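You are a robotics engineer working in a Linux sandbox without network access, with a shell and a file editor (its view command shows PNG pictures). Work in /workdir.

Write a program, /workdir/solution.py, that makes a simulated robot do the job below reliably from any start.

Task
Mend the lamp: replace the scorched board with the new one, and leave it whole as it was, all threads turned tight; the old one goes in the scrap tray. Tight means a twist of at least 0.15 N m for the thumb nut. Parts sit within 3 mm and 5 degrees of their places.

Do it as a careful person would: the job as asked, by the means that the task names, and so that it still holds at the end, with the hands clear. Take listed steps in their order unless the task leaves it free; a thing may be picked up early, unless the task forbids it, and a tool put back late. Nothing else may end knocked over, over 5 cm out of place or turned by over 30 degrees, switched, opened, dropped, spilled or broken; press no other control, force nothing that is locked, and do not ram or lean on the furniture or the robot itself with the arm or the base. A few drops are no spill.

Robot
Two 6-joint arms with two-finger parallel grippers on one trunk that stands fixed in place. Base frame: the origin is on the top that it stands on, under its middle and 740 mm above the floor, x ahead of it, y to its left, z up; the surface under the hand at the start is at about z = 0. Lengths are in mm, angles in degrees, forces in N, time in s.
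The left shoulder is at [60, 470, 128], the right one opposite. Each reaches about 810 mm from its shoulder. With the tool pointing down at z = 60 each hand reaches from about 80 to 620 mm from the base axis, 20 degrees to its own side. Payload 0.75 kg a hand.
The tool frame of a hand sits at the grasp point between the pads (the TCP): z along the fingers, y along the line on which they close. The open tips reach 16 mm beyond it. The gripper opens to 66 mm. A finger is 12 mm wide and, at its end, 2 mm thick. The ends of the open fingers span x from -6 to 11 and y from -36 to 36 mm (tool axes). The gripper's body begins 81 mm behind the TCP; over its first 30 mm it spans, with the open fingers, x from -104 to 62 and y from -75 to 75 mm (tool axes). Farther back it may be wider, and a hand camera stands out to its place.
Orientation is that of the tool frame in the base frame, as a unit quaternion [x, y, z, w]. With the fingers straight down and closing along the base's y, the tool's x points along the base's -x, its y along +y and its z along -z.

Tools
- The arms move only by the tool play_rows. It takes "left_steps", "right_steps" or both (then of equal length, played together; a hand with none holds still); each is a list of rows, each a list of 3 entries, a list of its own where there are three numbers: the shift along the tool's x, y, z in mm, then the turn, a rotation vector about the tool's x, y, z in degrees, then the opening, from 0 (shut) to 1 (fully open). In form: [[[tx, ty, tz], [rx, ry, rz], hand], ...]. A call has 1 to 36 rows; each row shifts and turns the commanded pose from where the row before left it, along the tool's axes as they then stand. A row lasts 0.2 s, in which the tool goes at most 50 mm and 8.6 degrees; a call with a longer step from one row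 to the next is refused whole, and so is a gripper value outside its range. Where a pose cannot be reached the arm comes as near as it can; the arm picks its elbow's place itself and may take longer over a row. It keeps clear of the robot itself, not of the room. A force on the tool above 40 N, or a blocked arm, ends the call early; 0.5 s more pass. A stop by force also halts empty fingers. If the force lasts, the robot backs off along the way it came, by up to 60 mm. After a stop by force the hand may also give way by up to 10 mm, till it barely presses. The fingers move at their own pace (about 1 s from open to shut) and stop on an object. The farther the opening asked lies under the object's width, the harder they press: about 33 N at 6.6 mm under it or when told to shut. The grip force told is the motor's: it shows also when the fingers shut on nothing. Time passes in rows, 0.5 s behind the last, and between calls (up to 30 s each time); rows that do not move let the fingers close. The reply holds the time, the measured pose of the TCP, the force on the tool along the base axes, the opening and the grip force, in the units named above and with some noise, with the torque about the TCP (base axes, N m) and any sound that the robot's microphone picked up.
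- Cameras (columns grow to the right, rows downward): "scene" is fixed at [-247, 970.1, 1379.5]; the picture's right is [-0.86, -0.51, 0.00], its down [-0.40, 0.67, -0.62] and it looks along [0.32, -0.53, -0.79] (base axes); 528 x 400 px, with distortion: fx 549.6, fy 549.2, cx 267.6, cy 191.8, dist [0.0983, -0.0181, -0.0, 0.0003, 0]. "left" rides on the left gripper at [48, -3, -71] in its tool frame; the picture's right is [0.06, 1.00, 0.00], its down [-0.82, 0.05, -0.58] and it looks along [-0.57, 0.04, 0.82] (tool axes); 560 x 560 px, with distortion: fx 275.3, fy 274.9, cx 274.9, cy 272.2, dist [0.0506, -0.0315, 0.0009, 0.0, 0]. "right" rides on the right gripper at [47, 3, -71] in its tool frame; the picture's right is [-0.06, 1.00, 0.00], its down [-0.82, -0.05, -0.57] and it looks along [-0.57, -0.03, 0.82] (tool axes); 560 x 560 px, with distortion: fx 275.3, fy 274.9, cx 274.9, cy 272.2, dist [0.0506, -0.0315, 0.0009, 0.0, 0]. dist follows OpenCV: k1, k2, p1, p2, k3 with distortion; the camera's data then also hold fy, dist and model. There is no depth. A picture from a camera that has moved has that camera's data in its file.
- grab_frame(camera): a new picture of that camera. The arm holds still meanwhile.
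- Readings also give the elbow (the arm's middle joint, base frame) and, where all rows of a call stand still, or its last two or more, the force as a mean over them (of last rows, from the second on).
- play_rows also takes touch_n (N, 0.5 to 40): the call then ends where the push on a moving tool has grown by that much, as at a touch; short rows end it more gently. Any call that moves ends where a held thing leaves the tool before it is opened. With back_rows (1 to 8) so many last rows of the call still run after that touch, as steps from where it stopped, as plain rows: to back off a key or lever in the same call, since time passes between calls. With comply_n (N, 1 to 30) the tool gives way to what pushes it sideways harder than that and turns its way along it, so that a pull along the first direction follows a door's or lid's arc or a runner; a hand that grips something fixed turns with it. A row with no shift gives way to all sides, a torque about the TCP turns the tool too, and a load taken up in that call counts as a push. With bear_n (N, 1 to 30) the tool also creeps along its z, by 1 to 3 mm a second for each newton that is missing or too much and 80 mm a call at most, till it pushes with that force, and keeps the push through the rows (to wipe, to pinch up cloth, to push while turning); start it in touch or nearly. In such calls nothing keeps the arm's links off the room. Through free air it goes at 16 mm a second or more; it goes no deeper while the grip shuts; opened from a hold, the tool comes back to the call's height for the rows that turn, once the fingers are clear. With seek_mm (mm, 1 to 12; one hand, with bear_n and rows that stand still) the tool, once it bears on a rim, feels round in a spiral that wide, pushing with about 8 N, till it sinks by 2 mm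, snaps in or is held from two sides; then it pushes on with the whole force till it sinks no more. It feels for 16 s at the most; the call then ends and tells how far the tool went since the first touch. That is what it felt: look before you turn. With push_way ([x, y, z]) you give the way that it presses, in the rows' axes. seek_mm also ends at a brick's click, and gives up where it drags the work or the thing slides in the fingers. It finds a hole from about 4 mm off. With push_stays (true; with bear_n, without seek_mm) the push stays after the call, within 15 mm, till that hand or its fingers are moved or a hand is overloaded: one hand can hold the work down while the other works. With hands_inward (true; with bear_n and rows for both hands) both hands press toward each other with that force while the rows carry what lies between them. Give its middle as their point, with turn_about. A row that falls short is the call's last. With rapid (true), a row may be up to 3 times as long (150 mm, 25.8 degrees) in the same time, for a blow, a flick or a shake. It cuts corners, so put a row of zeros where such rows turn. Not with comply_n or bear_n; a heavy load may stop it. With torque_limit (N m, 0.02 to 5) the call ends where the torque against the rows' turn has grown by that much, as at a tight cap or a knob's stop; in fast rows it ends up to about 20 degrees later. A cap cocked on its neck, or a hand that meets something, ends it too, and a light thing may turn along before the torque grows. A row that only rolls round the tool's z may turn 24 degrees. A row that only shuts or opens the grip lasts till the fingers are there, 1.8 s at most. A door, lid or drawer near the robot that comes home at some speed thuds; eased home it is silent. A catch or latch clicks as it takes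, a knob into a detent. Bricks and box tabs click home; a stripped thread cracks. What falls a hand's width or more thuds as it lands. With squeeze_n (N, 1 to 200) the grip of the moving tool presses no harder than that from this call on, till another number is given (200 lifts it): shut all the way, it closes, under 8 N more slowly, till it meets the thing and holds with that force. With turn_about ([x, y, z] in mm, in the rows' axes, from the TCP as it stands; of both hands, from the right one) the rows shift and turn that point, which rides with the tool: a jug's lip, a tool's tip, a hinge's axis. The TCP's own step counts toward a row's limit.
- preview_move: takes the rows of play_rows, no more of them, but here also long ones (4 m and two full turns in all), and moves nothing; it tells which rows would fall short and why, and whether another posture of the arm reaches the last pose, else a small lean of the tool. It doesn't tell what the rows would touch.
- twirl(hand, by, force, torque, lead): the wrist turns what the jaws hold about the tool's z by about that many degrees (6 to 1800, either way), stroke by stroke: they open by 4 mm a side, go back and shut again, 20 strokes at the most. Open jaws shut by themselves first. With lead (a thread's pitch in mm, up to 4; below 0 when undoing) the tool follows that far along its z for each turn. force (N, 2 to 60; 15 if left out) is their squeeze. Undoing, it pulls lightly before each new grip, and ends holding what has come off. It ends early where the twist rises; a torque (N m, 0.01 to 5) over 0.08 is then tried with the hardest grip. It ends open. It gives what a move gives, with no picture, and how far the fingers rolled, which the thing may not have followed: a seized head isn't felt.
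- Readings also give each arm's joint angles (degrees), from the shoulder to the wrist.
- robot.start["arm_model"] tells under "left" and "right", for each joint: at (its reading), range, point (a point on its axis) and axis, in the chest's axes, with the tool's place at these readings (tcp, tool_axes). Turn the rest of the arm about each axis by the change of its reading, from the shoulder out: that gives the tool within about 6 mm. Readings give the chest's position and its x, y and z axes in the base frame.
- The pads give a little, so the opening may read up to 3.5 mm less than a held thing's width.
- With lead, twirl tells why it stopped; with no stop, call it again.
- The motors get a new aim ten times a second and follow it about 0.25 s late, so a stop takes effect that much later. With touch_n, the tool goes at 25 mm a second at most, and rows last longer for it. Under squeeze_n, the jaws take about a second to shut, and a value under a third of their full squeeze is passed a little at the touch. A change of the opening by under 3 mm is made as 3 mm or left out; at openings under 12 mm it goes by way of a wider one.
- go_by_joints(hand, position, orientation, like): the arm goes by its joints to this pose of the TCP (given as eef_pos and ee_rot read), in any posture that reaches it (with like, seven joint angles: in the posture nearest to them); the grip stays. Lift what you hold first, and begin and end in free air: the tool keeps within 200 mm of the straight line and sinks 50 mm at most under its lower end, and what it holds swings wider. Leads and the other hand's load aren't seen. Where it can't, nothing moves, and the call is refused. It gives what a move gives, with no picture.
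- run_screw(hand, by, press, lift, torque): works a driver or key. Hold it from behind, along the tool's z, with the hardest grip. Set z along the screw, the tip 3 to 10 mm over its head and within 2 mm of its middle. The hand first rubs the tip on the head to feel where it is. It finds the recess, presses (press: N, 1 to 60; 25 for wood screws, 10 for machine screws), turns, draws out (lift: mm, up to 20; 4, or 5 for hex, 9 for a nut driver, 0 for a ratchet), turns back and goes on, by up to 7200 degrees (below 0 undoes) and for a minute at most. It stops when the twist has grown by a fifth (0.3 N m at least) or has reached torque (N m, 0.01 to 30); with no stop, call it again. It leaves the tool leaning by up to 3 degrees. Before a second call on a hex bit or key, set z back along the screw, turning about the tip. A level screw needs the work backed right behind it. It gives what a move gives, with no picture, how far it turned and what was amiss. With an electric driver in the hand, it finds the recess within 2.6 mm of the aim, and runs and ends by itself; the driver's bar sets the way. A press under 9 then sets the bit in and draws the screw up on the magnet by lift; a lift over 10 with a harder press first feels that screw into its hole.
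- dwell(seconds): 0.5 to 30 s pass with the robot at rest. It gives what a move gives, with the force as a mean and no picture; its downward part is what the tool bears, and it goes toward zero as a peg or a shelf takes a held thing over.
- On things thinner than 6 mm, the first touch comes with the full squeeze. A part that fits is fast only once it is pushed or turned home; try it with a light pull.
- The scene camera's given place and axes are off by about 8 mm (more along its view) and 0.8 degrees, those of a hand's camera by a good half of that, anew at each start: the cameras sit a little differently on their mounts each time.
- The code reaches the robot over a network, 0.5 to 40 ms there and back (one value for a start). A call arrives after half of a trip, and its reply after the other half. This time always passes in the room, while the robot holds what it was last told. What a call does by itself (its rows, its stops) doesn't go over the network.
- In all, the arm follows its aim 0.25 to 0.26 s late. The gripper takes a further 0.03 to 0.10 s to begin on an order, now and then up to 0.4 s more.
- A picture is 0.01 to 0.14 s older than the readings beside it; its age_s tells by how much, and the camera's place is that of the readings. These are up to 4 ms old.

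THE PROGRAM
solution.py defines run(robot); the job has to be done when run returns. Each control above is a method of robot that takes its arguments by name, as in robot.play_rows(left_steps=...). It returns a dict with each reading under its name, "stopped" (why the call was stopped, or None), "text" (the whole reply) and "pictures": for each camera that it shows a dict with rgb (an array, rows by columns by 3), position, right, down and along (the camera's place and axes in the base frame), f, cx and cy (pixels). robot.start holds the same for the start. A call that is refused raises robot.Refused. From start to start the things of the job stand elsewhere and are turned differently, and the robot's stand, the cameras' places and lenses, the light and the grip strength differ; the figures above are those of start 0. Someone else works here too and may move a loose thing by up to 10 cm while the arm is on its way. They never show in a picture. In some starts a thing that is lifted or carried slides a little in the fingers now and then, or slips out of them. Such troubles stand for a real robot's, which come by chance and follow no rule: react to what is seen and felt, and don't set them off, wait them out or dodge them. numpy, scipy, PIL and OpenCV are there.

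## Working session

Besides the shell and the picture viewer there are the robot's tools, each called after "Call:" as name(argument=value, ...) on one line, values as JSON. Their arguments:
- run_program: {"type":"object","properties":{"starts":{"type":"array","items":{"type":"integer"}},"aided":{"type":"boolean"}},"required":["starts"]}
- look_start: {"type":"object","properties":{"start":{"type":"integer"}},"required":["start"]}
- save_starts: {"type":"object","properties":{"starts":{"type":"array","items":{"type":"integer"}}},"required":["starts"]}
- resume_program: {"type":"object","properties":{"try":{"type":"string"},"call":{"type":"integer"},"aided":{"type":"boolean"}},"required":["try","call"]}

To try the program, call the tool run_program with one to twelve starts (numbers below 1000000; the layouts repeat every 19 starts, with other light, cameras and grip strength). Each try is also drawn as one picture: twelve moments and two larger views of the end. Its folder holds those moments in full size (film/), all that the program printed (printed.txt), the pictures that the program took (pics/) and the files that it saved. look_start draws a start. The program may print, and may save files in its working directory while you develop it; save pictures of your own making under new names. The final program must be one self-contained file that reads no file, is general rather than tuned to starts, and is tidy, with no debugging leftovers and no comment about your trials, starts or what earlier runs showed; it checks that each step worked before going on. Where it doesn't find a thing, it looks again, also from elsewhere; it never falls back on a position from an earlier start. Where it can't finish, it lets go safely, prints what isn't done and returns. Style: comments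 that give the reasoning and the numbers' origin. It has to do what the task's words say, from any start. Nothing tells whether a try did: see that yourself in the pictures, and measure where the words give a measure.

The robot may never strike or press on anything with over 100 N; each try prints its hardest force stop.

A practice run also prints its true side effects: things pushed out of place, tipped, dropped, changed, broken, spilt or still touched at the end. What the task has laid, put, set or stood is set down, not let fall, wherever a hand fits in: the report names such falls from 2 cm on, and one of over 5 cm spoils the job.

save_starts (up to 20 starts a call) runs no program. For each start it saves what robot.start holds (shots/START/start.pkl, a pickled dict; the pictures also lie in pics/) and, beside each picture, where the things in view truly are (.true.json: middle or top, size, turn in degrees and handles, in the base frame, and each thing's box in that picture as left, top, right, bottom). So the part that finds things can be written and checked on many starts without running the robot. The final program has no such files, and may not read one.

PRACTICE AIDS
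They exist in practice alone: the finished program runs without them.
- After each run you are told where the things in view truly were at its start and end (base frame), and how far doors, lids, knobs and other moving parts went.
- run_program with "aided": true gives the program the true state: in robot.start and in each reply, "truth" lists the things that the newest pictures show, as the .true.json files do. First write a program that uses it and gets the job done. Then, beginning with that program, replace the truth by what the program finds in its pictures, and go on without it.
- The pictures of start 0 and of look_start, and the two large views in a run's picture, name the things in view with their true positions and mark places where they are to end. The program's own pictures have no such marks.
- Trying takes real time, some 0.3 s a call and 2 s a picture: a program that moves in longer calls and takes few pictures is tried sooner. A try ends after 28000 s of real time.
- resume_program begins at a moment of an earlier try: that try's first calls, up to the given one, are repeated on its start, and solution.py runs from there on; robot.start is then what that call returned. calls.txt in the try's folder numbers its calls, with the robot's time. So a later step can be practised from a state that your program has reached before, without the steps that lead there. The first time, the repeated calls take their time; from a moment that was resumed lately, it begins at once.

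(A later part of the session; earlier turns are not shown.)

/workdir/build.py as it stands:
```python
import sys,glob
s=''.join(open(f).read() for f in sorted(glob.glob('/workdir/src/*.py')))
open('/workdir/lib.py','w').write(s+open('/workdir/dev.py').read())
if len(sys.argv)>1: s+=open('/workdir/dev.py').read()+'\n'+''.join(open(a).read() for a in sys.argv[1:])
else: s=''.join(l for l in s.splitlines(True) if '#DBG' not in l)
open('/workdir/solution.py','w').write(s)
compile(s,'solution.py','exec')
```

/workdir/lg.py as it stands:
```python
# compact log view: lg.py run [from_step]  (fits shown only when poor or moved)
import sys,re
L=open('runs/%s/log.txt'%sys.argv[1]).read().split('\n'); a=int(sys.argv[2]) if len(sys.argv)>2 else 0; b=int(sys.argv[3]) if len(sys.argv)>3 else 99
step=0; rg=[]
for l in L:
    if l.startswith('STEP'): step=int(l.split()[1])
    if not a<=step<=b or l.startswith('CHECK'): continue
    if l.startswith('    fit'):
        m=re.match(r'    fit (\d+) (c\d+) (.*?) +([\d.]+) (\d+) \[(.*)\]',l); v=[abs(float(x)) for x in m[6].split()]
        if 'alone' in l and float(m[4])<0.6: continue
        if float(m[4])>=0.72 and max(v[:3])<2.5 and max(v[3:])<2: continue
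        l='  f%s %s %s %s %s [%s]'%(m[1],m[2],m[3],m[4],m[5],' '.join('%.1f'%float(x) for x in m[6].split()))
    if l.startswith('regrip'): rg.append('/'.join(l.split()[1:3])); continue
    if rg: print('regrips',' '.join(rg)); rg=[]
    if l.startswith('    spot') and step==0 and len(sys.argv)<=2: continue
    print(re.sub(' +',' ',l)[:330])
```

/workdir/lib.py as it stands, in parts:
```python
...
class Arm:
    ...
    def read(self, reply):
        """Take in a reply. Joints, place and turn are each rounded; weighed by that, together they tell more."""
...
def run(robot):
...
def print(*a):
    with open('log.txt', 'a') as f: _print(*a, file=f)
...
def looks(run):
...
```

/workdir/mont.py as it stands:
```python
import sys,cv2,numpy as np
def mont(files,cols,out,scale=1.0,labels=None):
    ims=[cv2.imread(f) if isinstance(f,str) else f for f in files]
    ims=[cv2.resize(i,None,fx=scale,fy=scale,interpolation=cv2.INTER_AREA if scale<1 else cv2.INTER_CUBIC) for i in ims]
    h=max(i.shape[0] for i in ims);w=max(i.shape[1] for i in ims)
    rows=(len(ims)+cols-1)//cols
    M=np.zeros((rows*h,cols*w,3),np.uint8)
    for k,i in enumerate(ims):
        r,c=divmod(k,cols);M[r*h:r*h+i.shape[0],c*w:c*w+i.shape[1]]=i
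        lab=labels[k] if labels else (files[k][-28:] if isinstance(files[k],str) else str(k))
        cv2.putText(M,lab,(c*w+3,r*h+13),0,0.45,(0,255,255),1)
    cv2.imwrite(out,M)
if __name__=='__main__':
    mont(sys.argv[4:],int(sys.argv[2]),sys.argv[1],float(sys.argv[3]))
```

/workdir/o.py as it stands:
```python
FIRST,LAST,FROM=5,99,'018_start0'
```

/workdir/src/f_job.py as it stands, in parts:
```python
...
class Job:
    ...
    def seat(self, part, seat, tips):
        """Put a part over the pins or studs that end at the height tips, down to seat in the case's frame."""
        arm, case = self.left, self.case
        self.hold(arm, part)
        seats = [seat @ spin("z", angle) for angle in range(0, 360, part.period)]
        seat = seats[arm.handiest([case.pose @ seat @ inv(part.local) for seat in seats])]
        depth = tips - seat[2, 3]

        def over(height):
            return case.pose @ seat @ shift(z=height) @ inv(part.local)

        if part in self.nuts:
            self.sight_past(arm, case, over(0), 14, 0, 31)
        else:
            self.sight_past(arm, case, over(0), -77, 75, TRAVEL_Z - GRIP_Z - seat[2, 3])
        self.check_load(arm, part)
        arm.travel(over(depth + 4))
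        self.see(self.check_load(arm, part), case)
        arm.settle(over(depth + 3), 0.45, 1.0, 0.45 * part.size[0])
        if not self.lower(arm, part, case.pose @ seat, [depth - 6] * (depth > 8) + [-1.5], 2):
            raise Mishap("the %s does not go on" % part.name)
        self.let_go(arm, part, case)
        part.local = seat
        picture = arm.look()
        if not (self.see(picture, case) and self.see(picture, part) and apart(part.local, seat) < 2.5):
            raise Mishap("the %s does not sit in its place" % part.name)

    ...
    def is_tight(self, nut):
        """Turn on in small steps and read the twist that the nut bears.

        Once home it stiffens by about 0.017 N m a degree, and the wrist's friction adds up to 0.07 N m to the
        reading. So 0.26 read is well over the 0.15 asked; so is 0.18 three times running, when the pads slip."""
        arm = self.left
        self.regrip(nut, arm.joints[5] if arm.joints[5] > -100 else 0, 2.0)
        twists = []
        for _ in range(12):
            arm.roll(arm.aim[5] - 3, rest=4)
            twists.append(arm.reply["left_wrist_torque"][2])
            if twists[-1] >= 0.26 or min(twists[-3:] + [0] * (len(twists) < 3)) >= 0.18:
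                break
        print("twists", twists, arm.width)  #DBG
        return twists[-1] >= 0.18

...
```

```bash
cd /workdir && python3 lg.py 020_start0 | grep -v "spot.*tray" | head -30; sed -i 's/\[depth - 6\] \* (depth > 8) + \[-1.5\], 2)/(depth - 6, -1.5) if depth > 8 else (-1.5,), 2)/' src/f_job.py
cat > rs.sh <<'E'
#!/bin/bash
# rs.sh try step : build for resuming, print the call number
echo "FIRST,LAST,FROM=$2,${3:-99},'$1'" > o.py; python3 build.py full.py o.py; grep "CHECKPOINT $2 " runs/$1/log.txt
E
chmod +x rs.sh; ./rs.sh 020_start0 6
```

```text
STEP 5 lay the scorched board in the scrap tray call 269 t 0
lower scorched board 6 [6.34 6.27] [ 0.84 0.26 -0.3 -0.18 -0.06 -0.05]
lower scorched board -1.5 [0.81 0.87] [ 0.76 1.04 -0.84 0.14 0.04 -0.19]
cal right 5 [-0. 0.19 -0.07 -4.22 -1.39 -1.61 0.02 -0.02 -0.05 -0.18 0.07 -0.09 -1.42 28.73 2.48] 12.8
 f37 c330 scorched board 0.03 20 [-0.0 0.5 -0.3 -0.0 -0.0 -1.3]
 spot 40 c333 scorched board 0.99 250 [195.71 -64.15 0.93] -151.7 0.0 0.22s
lower scorched board 6 [5.8 5.94] [ 0.06 0.92 0.13 0.02 -0.15 0.11]
lower scorched board -1.5 [1.21 0.6 ] [-0.85 0.09 -0.91 -0.34 -0.03 -0.06]
STEP 6 fit the new board call 359 t 492
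Traceback (most recent call last):
 File "solution.py", line 1419, in run
 try: _run(robot)
 ~~~~^^^^^^^
 File "solution.py", line 1293, in run
 step()
 ~~~~^^
 File "solution.py", line 1405, in g
 step()
 ~~~~^^
 File "solution.py", line 1257, in <lambda>
 ("fit the new board", lambda: self.seat(self.new, self.seats[self.new], PIN_TOP)),
 ~~~~~~~~~^^^^^^^^^^^^^^^^^^^^^^^^^^^^^^^^^^^^^^^^^
 File "solution.py", line 1093, in seat
 if not self.lower(arm, part, case.pose @ seat, [depth - 6] * (depth > 8) + [-1.5], 2):
 ~~~~~~~~~~~~^~~~~~~~~~~~~
TypeError: can't multiply sequence by non-int of type 'numpy.bool'


CHECKPOINT 6 call 359 t 492.2
```

Call:
resume_program(try="020_start0", call=359, aided=true)

```text
start 0: the program ran to its end; ended at 902 s after 324 calls; force stops 0; side effects: none; picture: runs/021_start0/film.png
truly, at the start (base frame, mm): lamp case middle [359.0, 108.0, 33.0], turned -120.0 degrees; new board middle [205.0, 326.0, 6.0], turned 113.0 degrees; lamp reflector middle [359.0, 108.0, 41.0], turned -120.0 degrees; lamp lens middle [359.0, 108.0, 57.0], turned -120.0 degrees; thumb nut middle [411.0, 197.0, 63.0], turned -120.0 degrees; thumb nut middle [306.0, 19.0, 63.0], turned -120.0 degrees; scrap tray top [315.0, -210.0, 4.0], turned -109.0 degrees; scrap tray middle [315.0, -210.0, 14.0], turned -109.0 degrees; leaflet middle [613.0, 164.0, 133.0], turned -91.0 degrees
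truly, at the end (base frame, mm): lamp case middle [354.0, 111.0, 33.0], turned -119.0 degrees; lamp reflector middle [354.0, 110.0, 41.0], turned -119.0 degrees; lamp lens middle [354.0, 111.0, 57.0], turned -119.0 degrees; thumb nut middle [404.0, 201.0, 63.0], turned -86.0 degrees; thumb nut middle [303.0, 21.0, 63.0], turned -90.0 degrees; scorched board middle [316.0, -210.0, 10.0], turned -109.0 degrees; scrap tray top [315.0, -210.0, 4.0], turned -109.0 degrees; scrap tray middle [315.0, -210.0, 14.0], turned -109.0 degrees
```

```bash
cd /workdir && python3 lg.py 021_start0 | head -70
```

```text
STEP 6 fit the new board call 359 t 0
lower new board 4.0 [4.22 4.95] [ 0.76 -0.03 -0.58 -0.38 0.09 -0.01]
lower new board -1.5 [0. 0.65] [ 0.23 0.55 -0.33 -0.2 0.31 0.01]
STEP 7 put back the reflector call 396 t 531
 f21 c417 reflector 0.0 41 [-0.0 0.6 -3.1 0.1 0.2 0.1]
 f22 c417 reflector 0.96 139 [-0.2 -0.1 -5.7 -0.4 0.3 -0.1]
lower reflector 27.0 [28.54 28.04] [ 0.04 0.1 -1.29 -0.2 -0.03 -0.11]
lower reflector -1.5 [0.19 0.42] [-0.26 0.19 -0.31 0.02 -0.1 0.01]
 f27 c432 lamp case 0.65 343 [-0.1 0.1 -0.1 0.1 0.0 0.0]
 f28 c432 lamp case alone 0.67 75 [-0.0 0.0 0.0 0.0 -0.0 -0.0]
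STEP 8 put back the lens call 432 t 570
 f37 c454 lamp case 0.0 0 [0.0 0.0 0.0 0.0 0.0 0.0]
lower lens 9.0 [9.74 9.18] [ 0.12 -0.05 -0.46 -0.17 0.06 0.02]
lower lens -1.5 [ 0.18 -0.1 ] [ 0.05 0.3 -0.04 -0.08 0.03 0.05]
 f41 c462 lamp case alone 0.67 77 [0.0 -0.4 0.0 0.0 -0.0 0.0]
STEP 9 turn the first nut tight call 462 t 608
 f52 c490 first nut 0.9 29 [0.0 0.1 -0.3 -0.3 -2.5 -0.0]
lower first nut -1.5 [1.98 2.74] [-0.56 0.49 -2.36 -1. -2.28 -0.09]
Could not turn the first nut tight: the first nut does not go on.
STEP 9 turn the first nut tight call 494 t 641
 f53 c498 lamp case 0.95 149 [-0.4 -2.8 -0.0 0.1 -0.1 1.2]
 f55 c499 first nut 0.9 28 [0.9 -0.4 0.5 0.1 3.0 0.0]
lower first nut -1.5 [-0.21 -0.29] [ 0.39 -0.2 0.25 -0.15 0.32 0.16]
regrips 60.6/20.1 59.9/19.5 59.1/19.1 58.2/19.1 57.5/19.1 56.4/19.1 55.7/19.1
 [call 568 play_rows t=744] {'torque_limit': 0.15} stopped in row 5 (left hand): the torque grew by the amount asked; the commanded pose is now the measured one
regrips 55.0/20.5
twists [0.24, 0.21, 0.13, 0.11, 0.05, 0.01, -0.06, 0.07, 0.19, 0.39] 19.1
STEP 10 turn the second nut tight call 587 t 768
 f81 c609 lamp case alone 0.67 16 [0.1 0.1 0.0 -0.0 -0.0 -0.1]
lower second nut -1.5 [-0.25 -0.34] [ 0.4 -0.14 0.29 0.23 0.16 -0.01]
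regrips 60.9/19.1 60.5/19.1 59.4/19.1 58.5/19.5 57.8/19.1 56.8/19.1 55.9/19.1
 [call 667 play_rows t=882] {'torque_limit': 0.15} stopped in row 9 (left hand): the torque grew by the amount asked; the commanded pose is now the measured one
regrips 55.5/19.5
twists [0.06, 0.18, 0.29] 19.1
STEP 11 slide the lamp back to its place call 679 t 896
STEP 12 look the lamp over call 679 t 896
The lamp is mended.
END call 683 t 901.7
```

```bash
cd /workdir && ls runs/021_start0 | head -30 && grep -n "c48[0-9]\|c49[0-9]\|c50[0-9]" runs/021_start0/log.txt | cut -c1-140
```

```text
calls.txt
ck_10.pkl
ck_11.pkl
ck_12.pkl
ck_6.pkl
ck_7.pkl
ck_8.pkl
ck_9.pkl
film
film.png
log.txt
looks.pkl
o021.jpg
o027.jpg
o037.jpg
o050.jpg
pics
printed.txt
solution.py
63:    fit 49 c483 first nut  0.88 29 [ 0.09 -0.03  0.13 -0.02 -0.   -0.  ] 0.01s
64:    fit 50 c483 lamp case  0.72 64 [-0.28  0.03 -0.01 -0.02  0.   -0.02] 0.06s
65:    fit 51 c483 lamp case alone 0.8 12 [ 0.45 -0.05 -0.    0.    0.    0.04] 0.01s
66:    fit 52 c490 first nut  0.9 29 [ 0.02  0.09 -0.3  -0.26 -2.45 -0.  ] 0.01s
70:    fit 53 c498 lamp case  0.95 149 [-0.43 -2.84 -0.04  0.11 -0.05  1.23] 0.05s
71:    fit 54 c498 lamp case alone 0.93 39 [-0.    0.25 -0.   -0.01  0.    0.05] 0.01s
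72:    fit 55 c499 first nut  0.9 28 [ 0.93 -0.38  0.52  0.05  3.03  0.  ] 0.01s
73:    fit 56 c503 first nut  0.86 27 [-0.17  0.01 -0.13  0.    0.4   0.  ] 0.01s
74:    fit 57 c503 lamp case  0.91 91 [-0.18 -0.01  0.03 -0.02  0.   -0.01] 0.05s
75:    fit 58 c503 lamp case alone 0.9 32 [ 0.    0.02 -0.   -0.    0.    0.03] 0.01s
```

View /workdir/runs/021_start0/film.png

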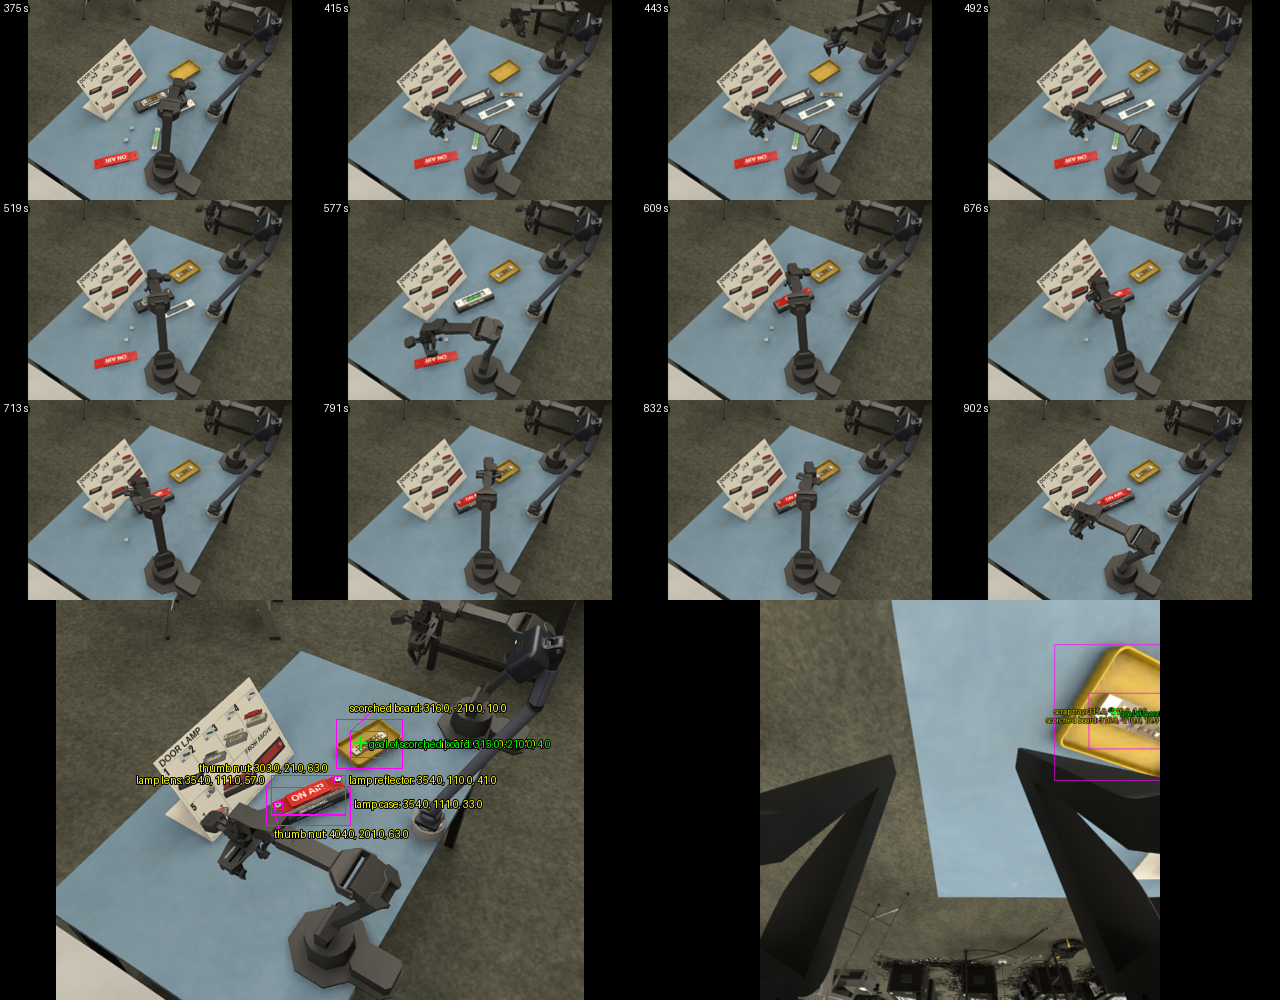

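```bash
cd /workdir && sed -n '48,80p' runs/021_start0/log.txt | cut -c1-130; sed -n '/^48[0-9] \|^49[0-4] /p' runs/021_start0/calls.txt | tr '\n' ';'; python3 build.py; python3 - <<'E'
from lib import *
import subprocess
P=looks('runs/021_start0')
fs=[p.file for p in P if p.n in (478,479,480,483,490,498,503)]
print([(p.n,p.hand[:3,3].round(1)) for p in P if 470<p.n<512])
subprocess.run(['python3','mont.py','v/a.png','3','0.8']+fs)
E
```

```text
    fit 38 c457 lens  0.94 161 [-0.01 -0.03  0.03  0.07  0.01 -0.01] 0.02s
lower lens 9.0 [9.74 9.18] [ 0.12 -0.05 -0.46 -0.17  0.06  0.02]
    fit 39 c459 lens  0.92 159 [ 0.02  0.02 -0.04 -0.06 -0.05  0.01] 0.02s
lower lens -1.5 [ 0.18 -0.1 ] [ 0.05  0.3  -0.04 -0.08  0.03  0.05]
    fit 40 c462 lamp case  0.91 252 [ 0.29  0.31 -0.11 -0.13  0.02 -0.01] 0.05s
    fit 41 c462 lamp case alone 0.67 77 [ 0.02 -0.44  0.    0.01 -0.02  0.02] 0.01s
    fit 42 c462 lens  0.96 193 [-0.    0.6   0.01  0.01  0.01  0.02] 0.03s
STEP 9 turn the first nut tight call 462 t 608
CHECKPOINT 9 call 462 t 607.7
    fit 43 c467 first nut  0.96 44 [-0.4   0.15 -0.94  0.   -0.    0.  ] 0.01s
    fit 44 c469 first nut  0.91 43 [ 0.3   0.13  0.2   0.    0.   -0.  ] 0.02s
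    fit 45 c473 first nut  0.84 27 [ 0.1  -0.37  0.43  0.14 -0.24 -0.  ] 0.01s
    fit 46 c478 lamp case  0.79 145 [-0.37  0.28  0.05  0.09 -0.06 -0.07] 0.05s
    fit 47 c478 lamp case alone 0.93 39 [ 0.49  0.21 -0.   -0.    0.    0.06] 0.01s
    fit 48 c479 first nut  0.91 30 [ 0.13  0.01  0.08 -0.03 -0.23 -0.  ] 0.01s
    fit 49 c483 first nut  0.88 29 [ 0.09 -0.03  0.13 -0.02 -0.   -0.  ] 0.01s
    fit 50 c483 lamp case  0.72 64 [-0.28  0.03 -0.01 -0.02  0.   -0.02] 0.06s
    fit 51 c483 lamp case alone 0.8 12 [ 0.45 -0.05 -0.    0.    0.    0.04] 0.01s
    fit 52 c490 first nut  0.9 29 [ 0.02  0.09 -0.3  -0.26 -2.45 -0.  ] 0.01s
lower first nut -1.5 [1.98 2.74] [-0.56  0.49 -2.36 -1.   -2.28 -0.09]
Could not turn the first nut tight: the first nut does not go on.
STEP 9 turn the first nut tight call 494 t 641
    fit 53 c498 lamp case  0.95 149 [-0.43 -2.84 -0.04  0.11 -0.05  1.23] 0.05s
    fit 54 c498 lamp case alone 0.93 39 [-0.    0.25 -0.   -0.01  0.    0.05] 0.01s
    fit 55 c499 first nut  0.9 28 [ 0.93 -0.38  0.52  0.05  3.03  0.  ] 0.01s
    fit 56 c503 first nut  0.86 27 [-0.17  0.01 -0.13  0.    0.4   0.  ] 0.01s
    fit 57 c503 lamp case  0.91 91 [-0.18 -0.01  0.03 -0.02  0.   -0.01] 0.05s
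    fit 58 c503 lamp case alone 0.9 32 [ 0.    0.02 -0.   -0.    0.    0.03] 0.01s
    fit 59 c515 first nut  0.83 28 [-0.22  0.   -0.2  -0.04  0.18  0.  ] 0.01s
lower first nut -1.5 [-0.21 -0.29] [ 0.39 -0.2   0.25 -0.15  0.32  0.16]
    fit 60 c518 lamp case  0.97 199 [ 0.2   0.02 -0.39  0.11 -0.05  0.05] 0.05s
    fit 61 c518 lamp case alone 0.92 41 [-0.1   0.02  0.   -0.   -0.   -0.01] 0.01s
    fit 62 c518 first nut  0.92 43 [ 0.18 -0.04 -0.4  -0.    0.    0.  ] 0.01s
480 628.6 s play_rows;481 629.4 s go_by_joints;482 630.9 s play_rows;483 630.9 s grab_frame;484 631.9 s play_rows;485 632.9 s play_rows;486 633.8 s play_rows;487 634.7 s play_rows;488 635.6 s play_rows;489 637.5 s play_rows;490 637.5 s grab_frame;491 638.9 s play_rows;492 639.6 s go_by_joints;493 640.5 s play_rows;494 641.2 s go_by_joints;[(473, array([360.6, 340.4,  56.8])), (478, array([421.2, 185.4, 110.1])), (479, array([421.2, 185.4, 110.1])), (483, array([408.8, 193. ,  86.7])), (490, array([409.4, 192.9,  80.9])), (498, array([418.8, 186.9, 110.1])), (499, array([418.8, 186.9, 110.1])), (503, array([406. , 195.7,  85.9]))]
```

View /workdir/v/a.png

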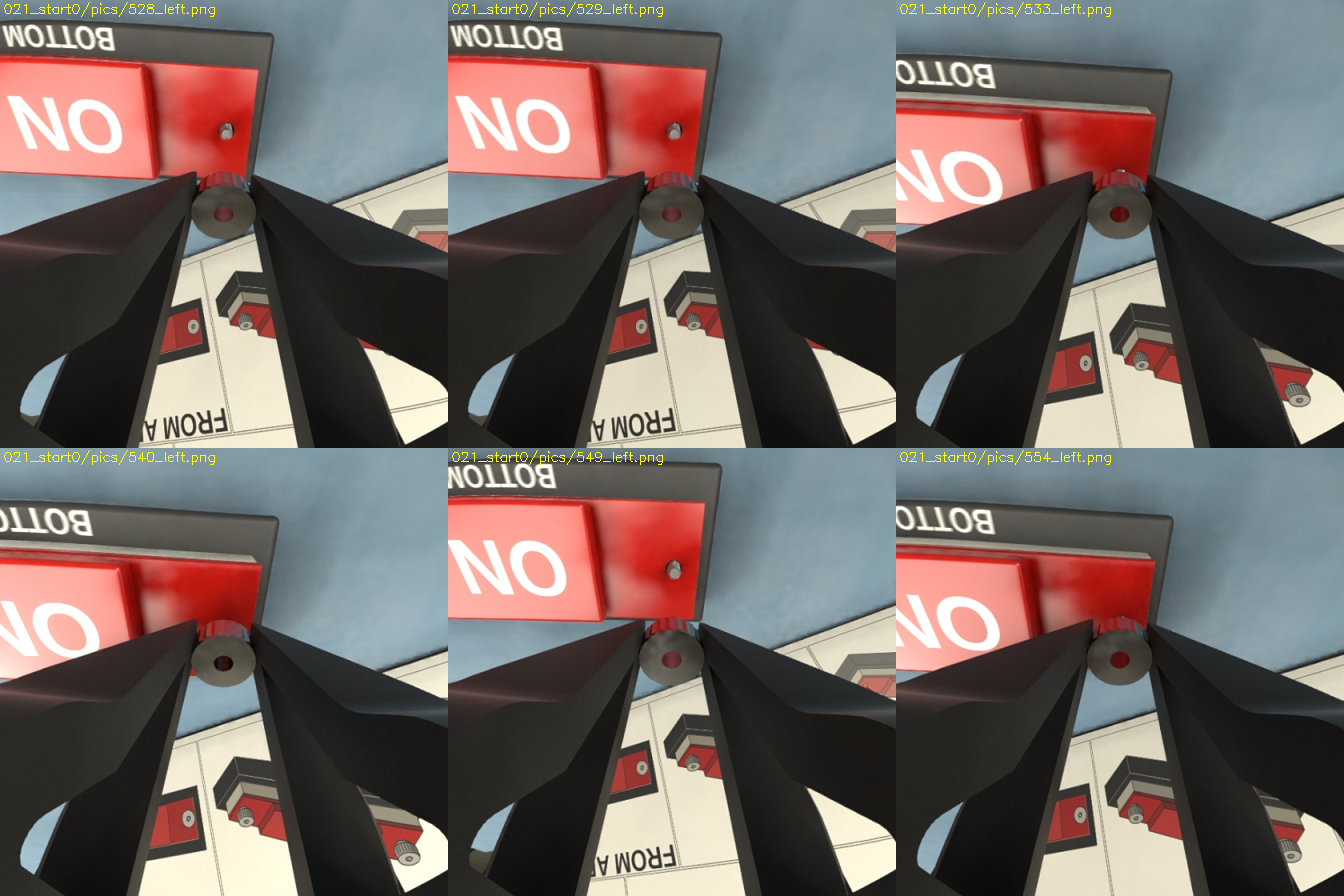

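```bash
cd /workdir && python3 - <<'E'
s=open('src/f_job.py').read()
s=s.replace('''            twists.append(arm.reply["left_wrist_torque"][2])
''','''            twists.append(arm.reply["left_wrist_torque"][2])
            print("   tw", twists[-1], "lag", round(arm.joints[5] - arm.command[5], 2), "at", round(arm.joints[5], 1), arm.width, arm.reply["left_ft_force"])  #DBG
''')
open('src/f_job.py','w').write(s)
E
python3 build.py full.py
```

```text
(no output)
```

Call:
run_program(starts=[1,2,3,4,5,6,7,8,9,10,11,12], aided=true)

```text
start 1: the program ran to its end; ended at 93 s after 57 calls; force stops 0; side effects: none; picture: runs/022_start1/film.png
truly, at the start (base frame, mm): lamp case middle [364.0, 79.0, 33.0], turned -80.0 degrees; new board middle [89.0, 235.0, 6.0], turned 179.0 degrees; lamp reflector middle [364.0, 79.0, 41.0], turned -80.0 degrees; lamp lens middle [364.0, 79.0, 57.0], turned -80.0 degrees; thumb nut middle [346.0, 181.0, 63.0], turned -80.0 degrees; thumb nut middle [381.0, -22.0, 63.0], turned -80.0 degrees; scrap tray top [335.0, -208.0, 4.0], turned -144.0 degrees; scrap tray middle [335.0, -208.0, 14.0], turned -144.0 degrees; leaflet middle [576.0, -14.0, 133.0], turned -89.0 degrees
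truly, at the end (base frame, mm): lamp case middle [364.0, 79.0, 33.0], turned -80.0 degrees; new board middle [89.0, 235.0, 6.0], turned 179.0 degrees; lamp reflector middle [364.0, 79.0, 41.0], turned -80.0 degrees; lamp lens middle [364.0, 79.0, 57.0], turned -80.0 degrees; thumb nut middle [346.0, 181.0, 63.0], turned -80.0 degrees; thumb nut middle [381.0, -22.0, 63.0], turned -80.0 degrees; scrap tray top [335.0, -208.0, 4.0], turned -144.0 degrees; scrap tray middle [335.0, -208.0, 14.0], turned -144.0 degrees

start 2: the program crashed; ended at 441 s after 326 calls; force stops 0; side effects: wj lamp nut1 is still touched; picture: runs/022_start2/film.png
truly, at the start (base frame, mm): lamp case middle [428.0, 71.0, 33.0], turned -92.0 degrees; new board middle [265.0, 222.0, 6.0], turned -128.0 degrees; lamp reflector middle [428.0, 71.0, 41.0], turned -92.0 degrees; lamp lens middle [428.0, 71.0, 57.0], turned -92.0 degrees; thumb nut middle [432.0, 174.0, 63.0], turned -92.0 degrees; thumb nut middle [424.0, -32.0, 63.0], turned -92.0 degrees; scrap tray top [213.0, -181.0, 4.0], turned 77.0 degrees; scrap tray middle [213.0, -181.0, 14.0], turned 77.0 degrees; leaflet middle [651.0, -200.0, 133.0], turned -88.0 degrees
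truly, at the end (base frame, mm): lamp case middle [368.0, 137.0, 33.0], turned -91.0 degrees; new board middle [265.0, 222.0, 6.0], turned -128.0 degrees; lamp reflector middle [368.0, 137.0, 41.0], turned -91.0 degrees; lamp lens middle [368.0, 137.0, 58.0], turned -91.0 degrees; thumb nut middle [327.0, 377.0, 8.0], turned -21.0 degrees; thumb nut middle [385.0, 436.0, 8.0], turned -17.0 degrees; scrap tray top [213.0, -181.0, 4.0], turned 77.0 degrees; scrap tray middle [213.0, -181.0, 14.0], turned 77.0 degrees
Traceback (most recent call last):
  File "solution.py", line 1420, in run
    try: _run(robot)
         ~~~~^^^^^^^
  File "solution.py", line 1301, in run
    job.give_up()
    ~~~~~~~~~~~^^
  File "solution.py", line 1283, in give_up
    self.set_down(arm, part, self.table.place_for(part, self.lying(), [arm], arm.pose))
    ~~~~~~~~~~~~~^^^^^^^^^^^^^^^^^^^^^^^^^^^^^^^^^^^^^^^^^^^^^^^^^^^^^^^^^^^^^^^^^^^^^^
  File "solution.py", line 1062, in set_down
    if not self.lower(arm, part, place, (6, -1.5), 4):
           ~~~~~~~~~~^^^^^^^^^^^^^^^^^^^^^^^^^^^^^^^^
  File "solution.py", line 1043, in lower
    self.check_load(arm, part)
    ~~~~~~~~~~~~~~~^^^^^^^^^^^
  File "solution.py", line 1003, in check_load
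    raise Mishap("the %s is not to be seen in the fingers" % part.name)
<run_path>.Mishap: the second nut is not to be seen in the fingers

start 3: the program crashed; ended at 303 s after 215 calls; force stops 0; side effects: wj lamp nut1 is still touched; picture: runs/022_start3/film.png
truly, at the start (base frame, mm): lamp case middle [247.0, 159.0, 33.0], turned -164.0 degrees; new board middle [346.0, 307.0, 6.0], turned -42.0 degrees; lamp reflector middle [247.0, 159.0, 41.0], turned -164.0 degrees; lamp lens middle [247.0, 159.0, 57.0], turned -164.0 degrees; thumb nut middle [345.0, 188.0, 63.0], turned -164.0 degrees; thumb nut middle [148.0, 131.0, 63.0], turned -164.0 degrees; scrap tray top [289.0, -184.0, 4.0], turned -81.0 degrees; scrap tray middle [289.0, -184.0, 14.0], turned -81.0 degrees; leaflet middle [598.0, 179.0, 133.0], turned -100.0 degrees
truly, at the end (base frame, mm): lamp case middle [246.0, 160.0, 33.0], turned -164.0 degrees; new board middle [346.0, 307.0, 6.0], turned -42.0 degrees; lamp reflector middle [246.0, 160.0, 41.0], turned -164.0 degrees; lamp lens middle [246.0, 160.0, 58.0], turned -164.0 degrees; thumb nut middle [378.0, 110.0, 8.0], turned -107.0 degrees; thumb nut middle [147.0, 132.0, 110.0], turned -116.0 degrees; scrap tray top [289.0, -184.0, 4.0], turned -81.0 degrees; scrap tray middle [289.0, -184.0, 14.0], turned -81.0 degrees; leaflet middle [598.0, 179.0, 133.0], turned -100.0 degrees
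Traceback (most recent call last):
  File "solution.py", line 1420, in run
    try: _run(robot)
         ~~~~^^^^^^^
  File "solution.py", line 1301, in run
    job.give_up()
    ~~~~~~~~~~~^^
  File "solution.py", line 1283, in give_up
    self.set_down(arm, part, self.table.place_for(part, self.lying(), [arm], arm.pose))
                             ~~~~~~~~~~~~~~~~~~~~^^^^^^^^^^^^^^^^^^^^^^^^^^^^^^^^^^^^^
  File "solution.py", line 787, in place_for
    raise Mishap("no bare place for the " + part.name)
<run_path>.Mishap: no bare place for the second nut

start 4: the program ran to its end; ended at 920 s after 692 calls; force stops 0; side effects: none; picture: runs/022_start4/film.png
truly, at the start (base frame, mm): lamp case middle [337.0, 148.0, 33.0], turned -78.0 degrees; new board middle [204.0, 23.0, 6.0], turned 75.0 degrees; lamp reflector middle [337.0, 148.0, 41.0], turned -78.0 degrees; lamp lens middle [337.0, 148.0, 57.0], turned -78.0 degrees; thumb nut middle [316.0, 249.0, 63.0], turned -78.0 degrees; thumb nut middle [357.0, 47.0, 63.0], turned -78.0 degrees; scrap tray top [289.0, -267.0, 4.0], turned -82.0 degrees; leaflet middle [565.0, 26.0, 133.0], turned -94.0 degrees; scrap tray middle [289.0, -267.0, 14.0], turned -82.0 degrees
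truly, at the end (base frame, mm): lamp case middle [329.0, 149.0, 33.0], turned -81.0 degrees; lamp reflector middle [328.0, 149.0, 41.0], turned -81.0 degrees; lamp lens middle [329.0, 149.0, 57.0], turned -81.0 degrees; thumb nut middle [312.0, 250.0, 63.0], turned -77.0 degrees; thumb nut middle [346.0, 47.0, 63.0], turned -63.0 degrees; scorched board middle [290.0, -268.0, 10.0], turned -81.0 degrees; scrap tray top [289.0, -267.0, 4.0], turned -82.0 degrees; scrap tray middle [289.0, -267.0, 14.0], turned -82.0 degrees

start 5: the program ran to its end; ended at 676 s after 425 calls; force stops 0; side effects: none; picture: runs/022_start5/film.png
truly, at the start (base frame, mm): lamp case middle [372.0, 190.0, 33.0], turned -97.0 degrees; new board middle [78.0, 339.0, 6.0], turned -169.0 degrees; lamp reflector middle [372.0, 190.0, 41.0], turned -97.0 degrees; lamp lens middle [372.0, 190.0, 57.0], turned -97.0 degrees; thumb nut middle [384.0, 292.0, 63.0], turned -97.0 degrees; thumb nut middle [360.0, 87.0, 63.0], turned -97.0 degrees; scrap tray top [182.0, 116.0, 4.0], turned 99.0 degrees; scrap tray middle [182.0, 116.0, 14.0], turned 99.0 degrees
truly, at the end (base frame, mm): lamp case middle [371.0, 190.0, 33.0], turned -96.0 degrees; new board middle [78.0, 339.0, 6.0], turned -169.0 degrees; lamp reflector middle [593.0, 507.0, 9.0], turned -81.0 degrees; lamp lens middle [413.0, 478.0, 8.0], turned -36.0 degrees; thumb nut middle [293.0, 369.0, 8.0], turned -28.0 degrees; scorched board middle [181.0, 117.0, 10.0], turned -81.0 degrees; scrap tray top [182.0, 116.0, 4.0], turned 99.0 degrees; scrap tray middle [182.0, 116.0, 14.0], turned 99.0 degrees

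start 6: the program ran to its end; ended at 539 s after 403 calls; force stops 0; side effects: none; picture: runs/022_start6/film.png
truly, at the start (base frame, mm): lamp case middle [416.0, 74.0, 33.0], turned -95.0 degrees; new board middle [174.0, 229.0, 6.0], turned 160.0 degrees; lamp reflector middle [416.0, 74.0, 41.0], turned -95.0 degrees; lamp lens middle [416.0, 74.0, 57.0], turned -95.0 degrees; thumb nut middle [424.0, 176.0, 63.0], turned -95.0 degrees; thumb nut middle [408.0, -29.0, 63.0], turned -95.0 degrees; scrap tray top [218.0, -213.0, 4.0], turned 63.0 degrees; scrap tray middle [218.0, -213.0, 14.0], turned 63.0 degrees; leaflet middle [669.0, -6.0, 133.0], turned -86.0 degrees
truly, at the end (base frame, mm): lamp case middle [355.0, 123.0, 33.0], turned -95.0 degrees; new board middle [174.0, 229.0, 6.0], turned 160.0 degrees; lamp reflector middle [535.0, 384.0, 9.0], turned -80.0 degrees; lamp lens middle [285.0, 401.0, 8.0], turned 70.0 degrees; thumb nut middle [365.0, 332.0, 8.0], turned -24.0 degrees; thumb nut middle [454.0, 302.0, 8.0], turned -18.0 degrees; scorched board middle [34.0, 199.0, 6.0], turned -80.0 degrees; scrap tray top [218.0, -213.0, 4.0], turned 63.0 degrees; scrap tray middle [218.0, -213.0, 14.0], turned 63.0 degrees

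start 7: the program ran to its end; ended at 1059 s after 772 calls; force stops 0; side effects: none; picture: runs/022_start7/film.png
truly, at the start (base frame, mm): lamp case middle [430.0, -37.0, 33.0], turned -125.0 degrees; new board middle [252.0, 128.0, 6.0], turned 103.0 degrees; lamp reflector middle [430.0, -37.0, 41.0], turned -125.0 degrees; lamp lens middle [430.0, -37.0, 57.0], turned -125.0 degrees; thumb nut middle [489.0, 48.0, 63.0], turned -125.0 degrees; thumb nut middle [371.0, -121.0, 63.0], turned -125.0 degrees; scrap tray top [407.0, -322.0, 4.0], turned -58.0 degrees; scrap tray middle [407.0, -322.0, 14.0], turned -58.0 degrees; leaflet middle [670.0, -21.0, 133.0], turned -94.0 degrees
truly, at the end (base frame, mm): lamp case middle [403.0, -44.0, 33.0], turned -131.0 degrees; lamp reflector middle [402.0, -43.0, 41.0], turned -131.0 degrees; lamp lens middle [402.0, -43.0, 57.0], turned -131.0 degrees; thumb nut middle [470.0, 34.0, 63.0], turned -95.0 degrees; thumb nut middle [336.0, -122.0, 63.0], turned -115.0 degrees; scorched board middle [403.0, -324.0, 10.0], turned -58.0 degrees; scrap tray top [403.0, -325.0, 4.0], turned -58.0 degrees; scrap tray middle [403.0, -325.0, 14.0], turned -58.0 degrees

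start 8: the program ran to its end; ended at 296 s after 187 calls; force stops 0; side effects: none; picture: runs/022_start8/film.png
truly, at the start (base frame, mm): lamp case middle [211.0, 46.0, 33.0], turned -110.0 degrees; new board middle [235.0, 281.0, 6.0], turned -27.0 degrees; lamp reflector middle [211.0, 46.0, 41.0], turned -110.0 degrees; lamp lens middle [211.0, 46.0, 57.0], turned -110.0 degrees; thumb nut middle [245.0, 143.0, 63.0], turned -110.0 degrees; thumb nut middle [176.0, -51.0, 63.0], turned -110.0 degrees; scrap tray top [327.0, -257.0, 4.0], turned -59.0 degrees; scrap tray middle [327.0, -257.0, 14.0], turned -59.0 degrees; leaflet middle [592.0, 41.0, 133.0], turned -101.0 degrees
truly, at the end (base frame, mm): lamp case middle [211.0, 46.0, 33.0], turned -110.0 degrees; new board middle [235.0, 281.0, 6.0], turned -27.0 degrees; lamp reflector middle [211.0, 46.0, 41.0], turned -110.0 degrees; lamp lens middle [211.0, 46.0, 57.0], turned -110.0 degrees; thumb nut middle [245.0, 143.0, 63.0], turned -110.0 degrees; thumb nut middle [176.0, -51.0, 63.0], turned -110.0 degrees; scrap tray top [327.0, -257.0, 4.0], turned -59.0 degrees; scrap tray middle [327.0, -257.0, 14.0], turned -59.0 degrees

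start 9: the program ran to its end; ended at 989 s after 734 calls; force stops 0; side effects: none; picture: runs/022_start9/film.png
truly, at the start (base frame, mm): lamp case middle [333.0, 29.0, 33.0], turned -156.0 degrees; new board middle [221.0, 384.0, 6.0], turned -88.0 degrees; lamp reflector middle [333.0, 29.0, 41.0], turned -156.0 degrees; lamp lens middle [333.0, 29.0, 57.0], turned -156.0 degrees; thumb nut middle [427.0, 71.0, 63.0], turned -156.0 degrees; thumb nut middle [239.0, -13.0, 63.0], turned -156.0 degrees; scrap tray top [174.0, -203.0, 4.0], turned -56.0 degrees; scrap tray middle [174.0, -203.0, 14.0], turned -56.0 degrees; leaflet middle [625.0, 181.0, 133.0], turned -89.0 degrees
truly, at the end (base frame, mm): lamp case middle [329.0, 37.0, 33.0], turned -155.0 degrees; lamp reflector middle [329.0, 37.0, 41.0], turned -155.0 degrees; lamp lens middle [328.0, 38.0, 57.0], turned -155.0 degrees; thumb nut middle [422.0, 81.0, 63.0], turned -131.0 degrees; thumb nut middle [235.0, -6.0, 63.0], turned -168.0 degrees; scorched board middle [175.0, -204.0, 10.0], turned 124.0 degrees; scrap tray top [174.0, -203.0, 4.0], turned -56.0 degrees; scrap tray middle [174.0, -203.0, 14.0], turned -56.0 degrees

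start 10: the program ran to its end; ended at 897 s after 680 calls; force stops 0; side effects: none; picture: runs/022_start10/film.png
truly, at the start (base frame, mm): lamp case middle [242.0, 99.0, 33.0], turned -107.0 degrees; new board middle [403.0, 206.0, 6.0], turned -120.0 degrees; lamp reflector middle [242.0, 99.0, 41.0], turned -107.0 degrees; lamp lens middle [242.0, 99.0, 57.0], turned -107.0 degrees; thumb nut middle [272.0, 198.0, 63.0], turned -107.0 degrees; thumb nut middle [212.0, 1.0, 63.0], turned -107.0 degrees; scrap tray top [243.0, -225.0, 4.0], turned -124.0 degrees; scrap tray middle [243.0, -225.0, 14.0], turned -124.0 degrees; leaflet middle [608.0, 11.0, 133.0], turned -101.0 degrees
truly, at the end (base frame, mm): lamp case middle [239.0, 101.0, 33.0], turned -108.0 degrees; lamp reflector middle [240.0, 101.0, 41.0], turned -108.0 degrees; lamp lens middle [239.0, 100.0, 57.0], turned -108.0 degrees; thumb nut middle [271.0, 199.0, 63.0], turned -95.0 degrees; thumb nut middle [207.0, 3.0, 63.0], turned -110.0 degrees; scorched board middle [246.0, -227.0, 10.0], turned -124.0 degrees; scrap tray top [246.0, -226.0, 4.0], turned -124.0 degrees; scrap tray middle [246.0, -226.0, 14.0], turned -124.0 degrees

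start 11: the program ran to its end; ended at 929 s after 695 calls; force stops 0; side effects: none; picture: runs/022_start11/film.png
truly, at the start (base frame, mm): lamp case middle [263.0, 96.0, 33.0], turned -77.0 degrees; new board middle [302.0, 404.0, 6.0], turned 119.0 degrees; lamp reflector middle [263.0, 96.0, 41.0], turned -77.0 degrees; lamp lens middle [263.0, 96.0, 57.0], turned -77.0 degrees; thumb nut middle [240.0, 197.0, 63.0], turned -77.0 degrees; thumb nut middle [285.0, -4.0, 63.0], turned -77.0 degrees; scrap tray top [257.0, -199.0, 4.0], turned -116.0 degrees; scrap tray middle [257.0, -199.0, 14.0], turned -116.0 degrees; leaflet middle [634.0, 210.0, 133.0], turned -101.0 degrees
truly, at the end (base frame, mm): lamp case middle [258.0, 97.0, 33.0], turned -79.0 degrees; lamp reflector middle [258.0, 97.0, 41.0], turned -79.0 degrees; lamp lens middle [258.0, 96.0, 57.0], turned -79.0 degrees; thumb nut middle [238.0, 198.0, 63.0], turned -36.0 degrees; thumb nut middle [278.0, -4.0, 63.0], turned -57.0 degrees; scorched board middle [254.0, -197.0, 10.0], turned -116.0 degrees; scrap tray top [254.0, -197.0, 4.0], turned -116.0 degrees; scrap tray middle [254.0, -197.0, 14.0], turned -116.0 degrees

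start 12: the program ran to its end; ended at 813 s after 671 calls; force stops 0; side effects: none; picture: runs/022_start12/film.png
truly, at the start (base frame, mm): lamp case middle [339.0, 129.0, 33.0], turned -112.0 degrees; new board middle [223.0, 398.0, 6.0], turned 123.0 degrees; lamp reflector middle [339.0, 129.0, 41.0], turned -112.0 degrees; lamp lens middle [339.0, 129.0, 57.0], turned -112.0 degrees; thumb nut middle [378.0, 224.0, 63.0], turned -112.0 degrees; thumb nut middle [300.0, 33.0, 63.0], turned -112.0 degrees; scrap tray top [245.0, -191.0, 4.0], turned -82.0 degrees; scrap tray middle [245.0, -191.0, 14.0], turned -82.0 degrees; leaflet middle [571.0, 111.0, 133.0], turned -84.0 degrees
truly, at the end (base frame, mm): lamp case middle [337.0, 130.0, 33.0], turned -112.0 degrees; lamp reflector middle [337.0, 130.0, 41.0], turned -111.0 degrees; lamp lens middle [337.0, 130.0, 58.0], turned -111.0 degrees; thumb nut middle [389.0, 213.0, 65.0], turned -127.0 degrees; thumb nut middle [386.0, 438.0, 8.0], turned -8.0 degrees; scorched board middle [245.0, -191.0, 10.0], turned 98.0 degrees; scrap tray top [245.0, -191.0, 4.0], turned -82.0 degrees; scrap tray middle [245.0, -191.0, 14.0], turned -82.0 degrees
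```

```bash
cd /workdir; for s in 1 2 3 4 5 6 7 8 9 10 11 12; do echo "== $s"; grep -h "^Could\|^cal\|^slide\|^Not done" runs/022_start$s/log.txt | cut -c1-170 | uniq -c | sed 's/  */ /g'; done
```

```text
== 1
 1 cal left 5 [ -0. -0.43 0.75 2.11 2.17 -0.14 0.08 0.01 -0.2 0.04 0.09 0.03 -8.78 -20.26 0.22] 26.2
 6 Could not take off the first nut: the lamp cannot be brought within reach.
 1 Not done: take off the first nut; take off the second nut; take off the lens; take off the reflector; lay the scorched board in the scrap tray; fit the new board; put bac
== 2
 1 cal left 5 [ 0. -0.28 0.14 2.02 -0.87 -2.99 0.03 0.02 -0.08 0.09 -0.01 0.05 12.44 -6.94 -2.7 ] 18.4
 1 slide left 0 [426.64 64.05 0. -0. -0. -92.81] [366.64 134.05 0. -0. -0. -92.81]
 1 cal left 5 [ 0. 0. -0.24 2.11 -0.68 -2.89 0.03 -0. -0.12 -0.08 -0.06 -0.04 1.21 0.58 0.2 ] 18.8
 6 Could not take off the second nut: the second nut is not to be seen in the fingers.
== 3
 1 cal left 5 [-0. -0.17 -0.39 3.95 -2.09 -0.61 -0.01 0.02 -0.02 0.12 -0.16 0.07 15.24 26.39 0.22] 12.5
 6 Could not take off the second nut: no bare place for the second nut.
== 4
 1 cal left 5 [ 0. 0.1 0.02 -3.35 0.68 -4.3 0.09 0.02 -0.2 0.07 0.24 0.05 -13.02 12.35 -4.97] 19.0
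 1 cal right 5 [ 0. -0.16 -0.05 -0.16 2.8 -0.51 -0.02 -0.02 0.01 -0.16 -0.11 -0.08 11.4 -11.4 0.6 ] 3.6
 1 Could not turn the second nut tight: the second nut is not between the fingers.
== 5
 1 cal left 5 [-0. -0.29 0.43 -0.71 -2.59 -2.8 0.03 0.03 -0.09 0.14 0.05 0.08 4.27 10.39 -2.98] 20.9
 1 Could not take off the reflector: the reflector is not to be seen in the fingers.
 6 Could not fit the new board: the fingers missed the new board.
 1 Not done: fit the new board; put back the reflector; put back the lens; turn the first nut tight; turn the second nut tight; slide the lamp back to its place; look the la
== 6
 1 Could not find the lamp and the new board: the views of the lamp case do not agree.
 1 cal left 4 [-0. 0.19 -0.14 1.24 0.21 2.93 -0.01 0. -0.02 0. -0.06 0. 5.83 -1.95 3.11] 13.8
 1 slide left 0 [412.3 69.04 0. -0. -0. -94.89] [352.3 119.04 0. -0. -0. -94.89]
 1 cal left 4 [ 0. -0.7 1.18 1.08 -0.51 2.86 0.05 0. -0.16 0.14 0.04 0.07 -3.27 -0.57 -0.22] 18.6
 2 Could not lay the scorched board in the scrap tray: something lies under the scorched board.
 4 Could not lay the scorched board in the scrap tray: no bare place for the scorched board.
 1 Not done: lay the scorched board in the scrap tray; fit the new board; put back the reflector; put back the lens; turn the first nut tight; turn the second nut tight; sli
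== 7
 1 cal left 5 [-0. -0.45 0.64 -1.19 0.6 -1.06 -0. 0.03 0. 0.17 -0.01 0.11 -7.86 -5.42 -1.24] 11.5
 1 slide right 45 [ 429.33 -33.09 0. -0. -0. -124.59] [ 349.33 56.91 0. -0. -0. -134.59]
 1 cal right 5 [-0. -0.26 0.03 1.12 -1.2 -2.4 -0.01 -0.01 0.01 -0.1 -0.06 -0.05 5.62 -8.45 2.22] 3.1
 1 cal left 5 [ 0. -0.29 0.25 -1.26 1.02 -1.22 0. -0.01 0.02 -0.07 0.07 -0.05 -0.07 0. -0.28] 20.3
 1 slide left 0 [ 382.15 34.99 0. -0. -0. -147.18] [ 362.15 54.99 0. -0. -0. -147.18]
 1 cal left 5 [ 0. 0.16 -0.37 -1.16 1.15 -1.08 -0.01 -0.01 0.02 -0.06 -0.03 -0.03 0.16 3.31 0.11] 6.5
== 8
 1 cal left 5 [-4.29 -0.07 -0.26 5.92 1.39 1.9 -0.02 0.01 -0.12 0.01 -0.49 -0.04 1.42 -0.62 6.75] 9000.8
 1 Could not find the lamp and the new board: the views of the lamp case do not agree.
 1 cal left 5 [-3.83 -1.02 1.08 6.1 0.06 5.83 0.03 -0.09 -0.17 -0.28 -0.18 -0.28 2.74 -0.02 10.71] 8997.5
 1 Could not find the lamp and the new board: the views of the lamp case do not agree.
 1 cal left 5 [-4.21 -0.15 -0.14 5.94 1.22 2.46 -0.01 -0.03 -0.08 0. -0.31 -0.09 1.58 -0.57 7.34] 9075.1
 1 Could not find the lamp and the new board: the views of the lamp case do not agree.
 1 cal left 5 [-4.28 -0.01 -0.34 6.03 1.48 2.17 -0.02 -0. -0.13 -0.06 -0.51 -0.07 1.46 -0.66 7.11] 9222.1
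 1 Could not find the lamp and the new board: the views of the lamp case do not agree.
 1 cal left 5 [-4.13 -0.33 0.15 5.87 0.99 2.65 -0. 0. -0.16 0.03 -0.48 -0.04 1.64 -0.52 7.48] 9199.6
 2 Could not find the lamp and the new board: the views of the lamp case do not agree.
 1 Not done: find the lamp and the new board; take off the first nut; take off the second nut; take off the lens; take off the reflector; lay the scorched board in the scrap
== 9
 1 cal left 4 [ -0. -0.14 0.43 0.37 3.5 -2.32 -0.02 0.02 0. 0.13 -0.17 0.09 6.23 -24.21 -2.33] 11.1
 1 cal right 5 [ 0. -0.43 0.12 2.55 -0.66 -1.73 0. -0.02 -0.02 -0.14 -0.04 -0.07 -15.79 -5.92 1.15] 6.1
 1 Could not put back the lens: the lens does not go on.
== 10
 1 cal left 5 [ 0. 0. 0. -2.93 1.32 -2.18 0.04 0.01 -0.05 0.08 0.17 0.04 -18.25 5.26 -2.71] 15.1
 1 cal right 5 [ 0. -0.08 -0.34 -1.54 0.22 -4.01 0. -0.02 -0.01 -0.18 -0.02 -0.1 -2.32 11.11 4.39] 3.1
 1 Could not turn the second nut tight: the second nut does not go on.
== 11
 1 cal left 5 [ -0. 0.22 -0.4 2.39 -0.3 -1.72 0.07 0.02 -0.2 0.14 0.09 0.09 8.46 -14.19 -1.34] 16.2
 1 cal right 5 [ -0. 0.01 -0.04 -2.46 -1.83 -3.17 -0. -0. -0.02 -0.02 -0.06 -0.01 -11.5 17.74 3.64] 2.6
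 1 Could not turn the first nut tight: the first nut is not to be seen in the fingers.
== 12
 1 cal left 5 [ 0. -0.53 0.29 3.02 -1.85 2.92 0.01 0.01 -0. 0.12 0.07 0.05 21.41 7.35 3.36] 14.4
 1 Could not take off the lens: stopped in row 5 (left hand): the held thing left the tool; the commanded pose is now the measured one.
 1 cal right 5 [ 0. -0.35 0.13 -0.23 2.01 -1.55 0.01 -0.02 -0.04 -0.17 -0.08 -0.1 10.7 -5.26 1.6 ] 4.0
 1 Could not turn the first nut tight: the first nut does not sit in its place.
 5 Could not turn the first nut tight: the first nut is not where it should be.
 1 Not done: turn the first nut tight; turn the second nut tight; slide the lamp back to its place; look the lamp over.
```

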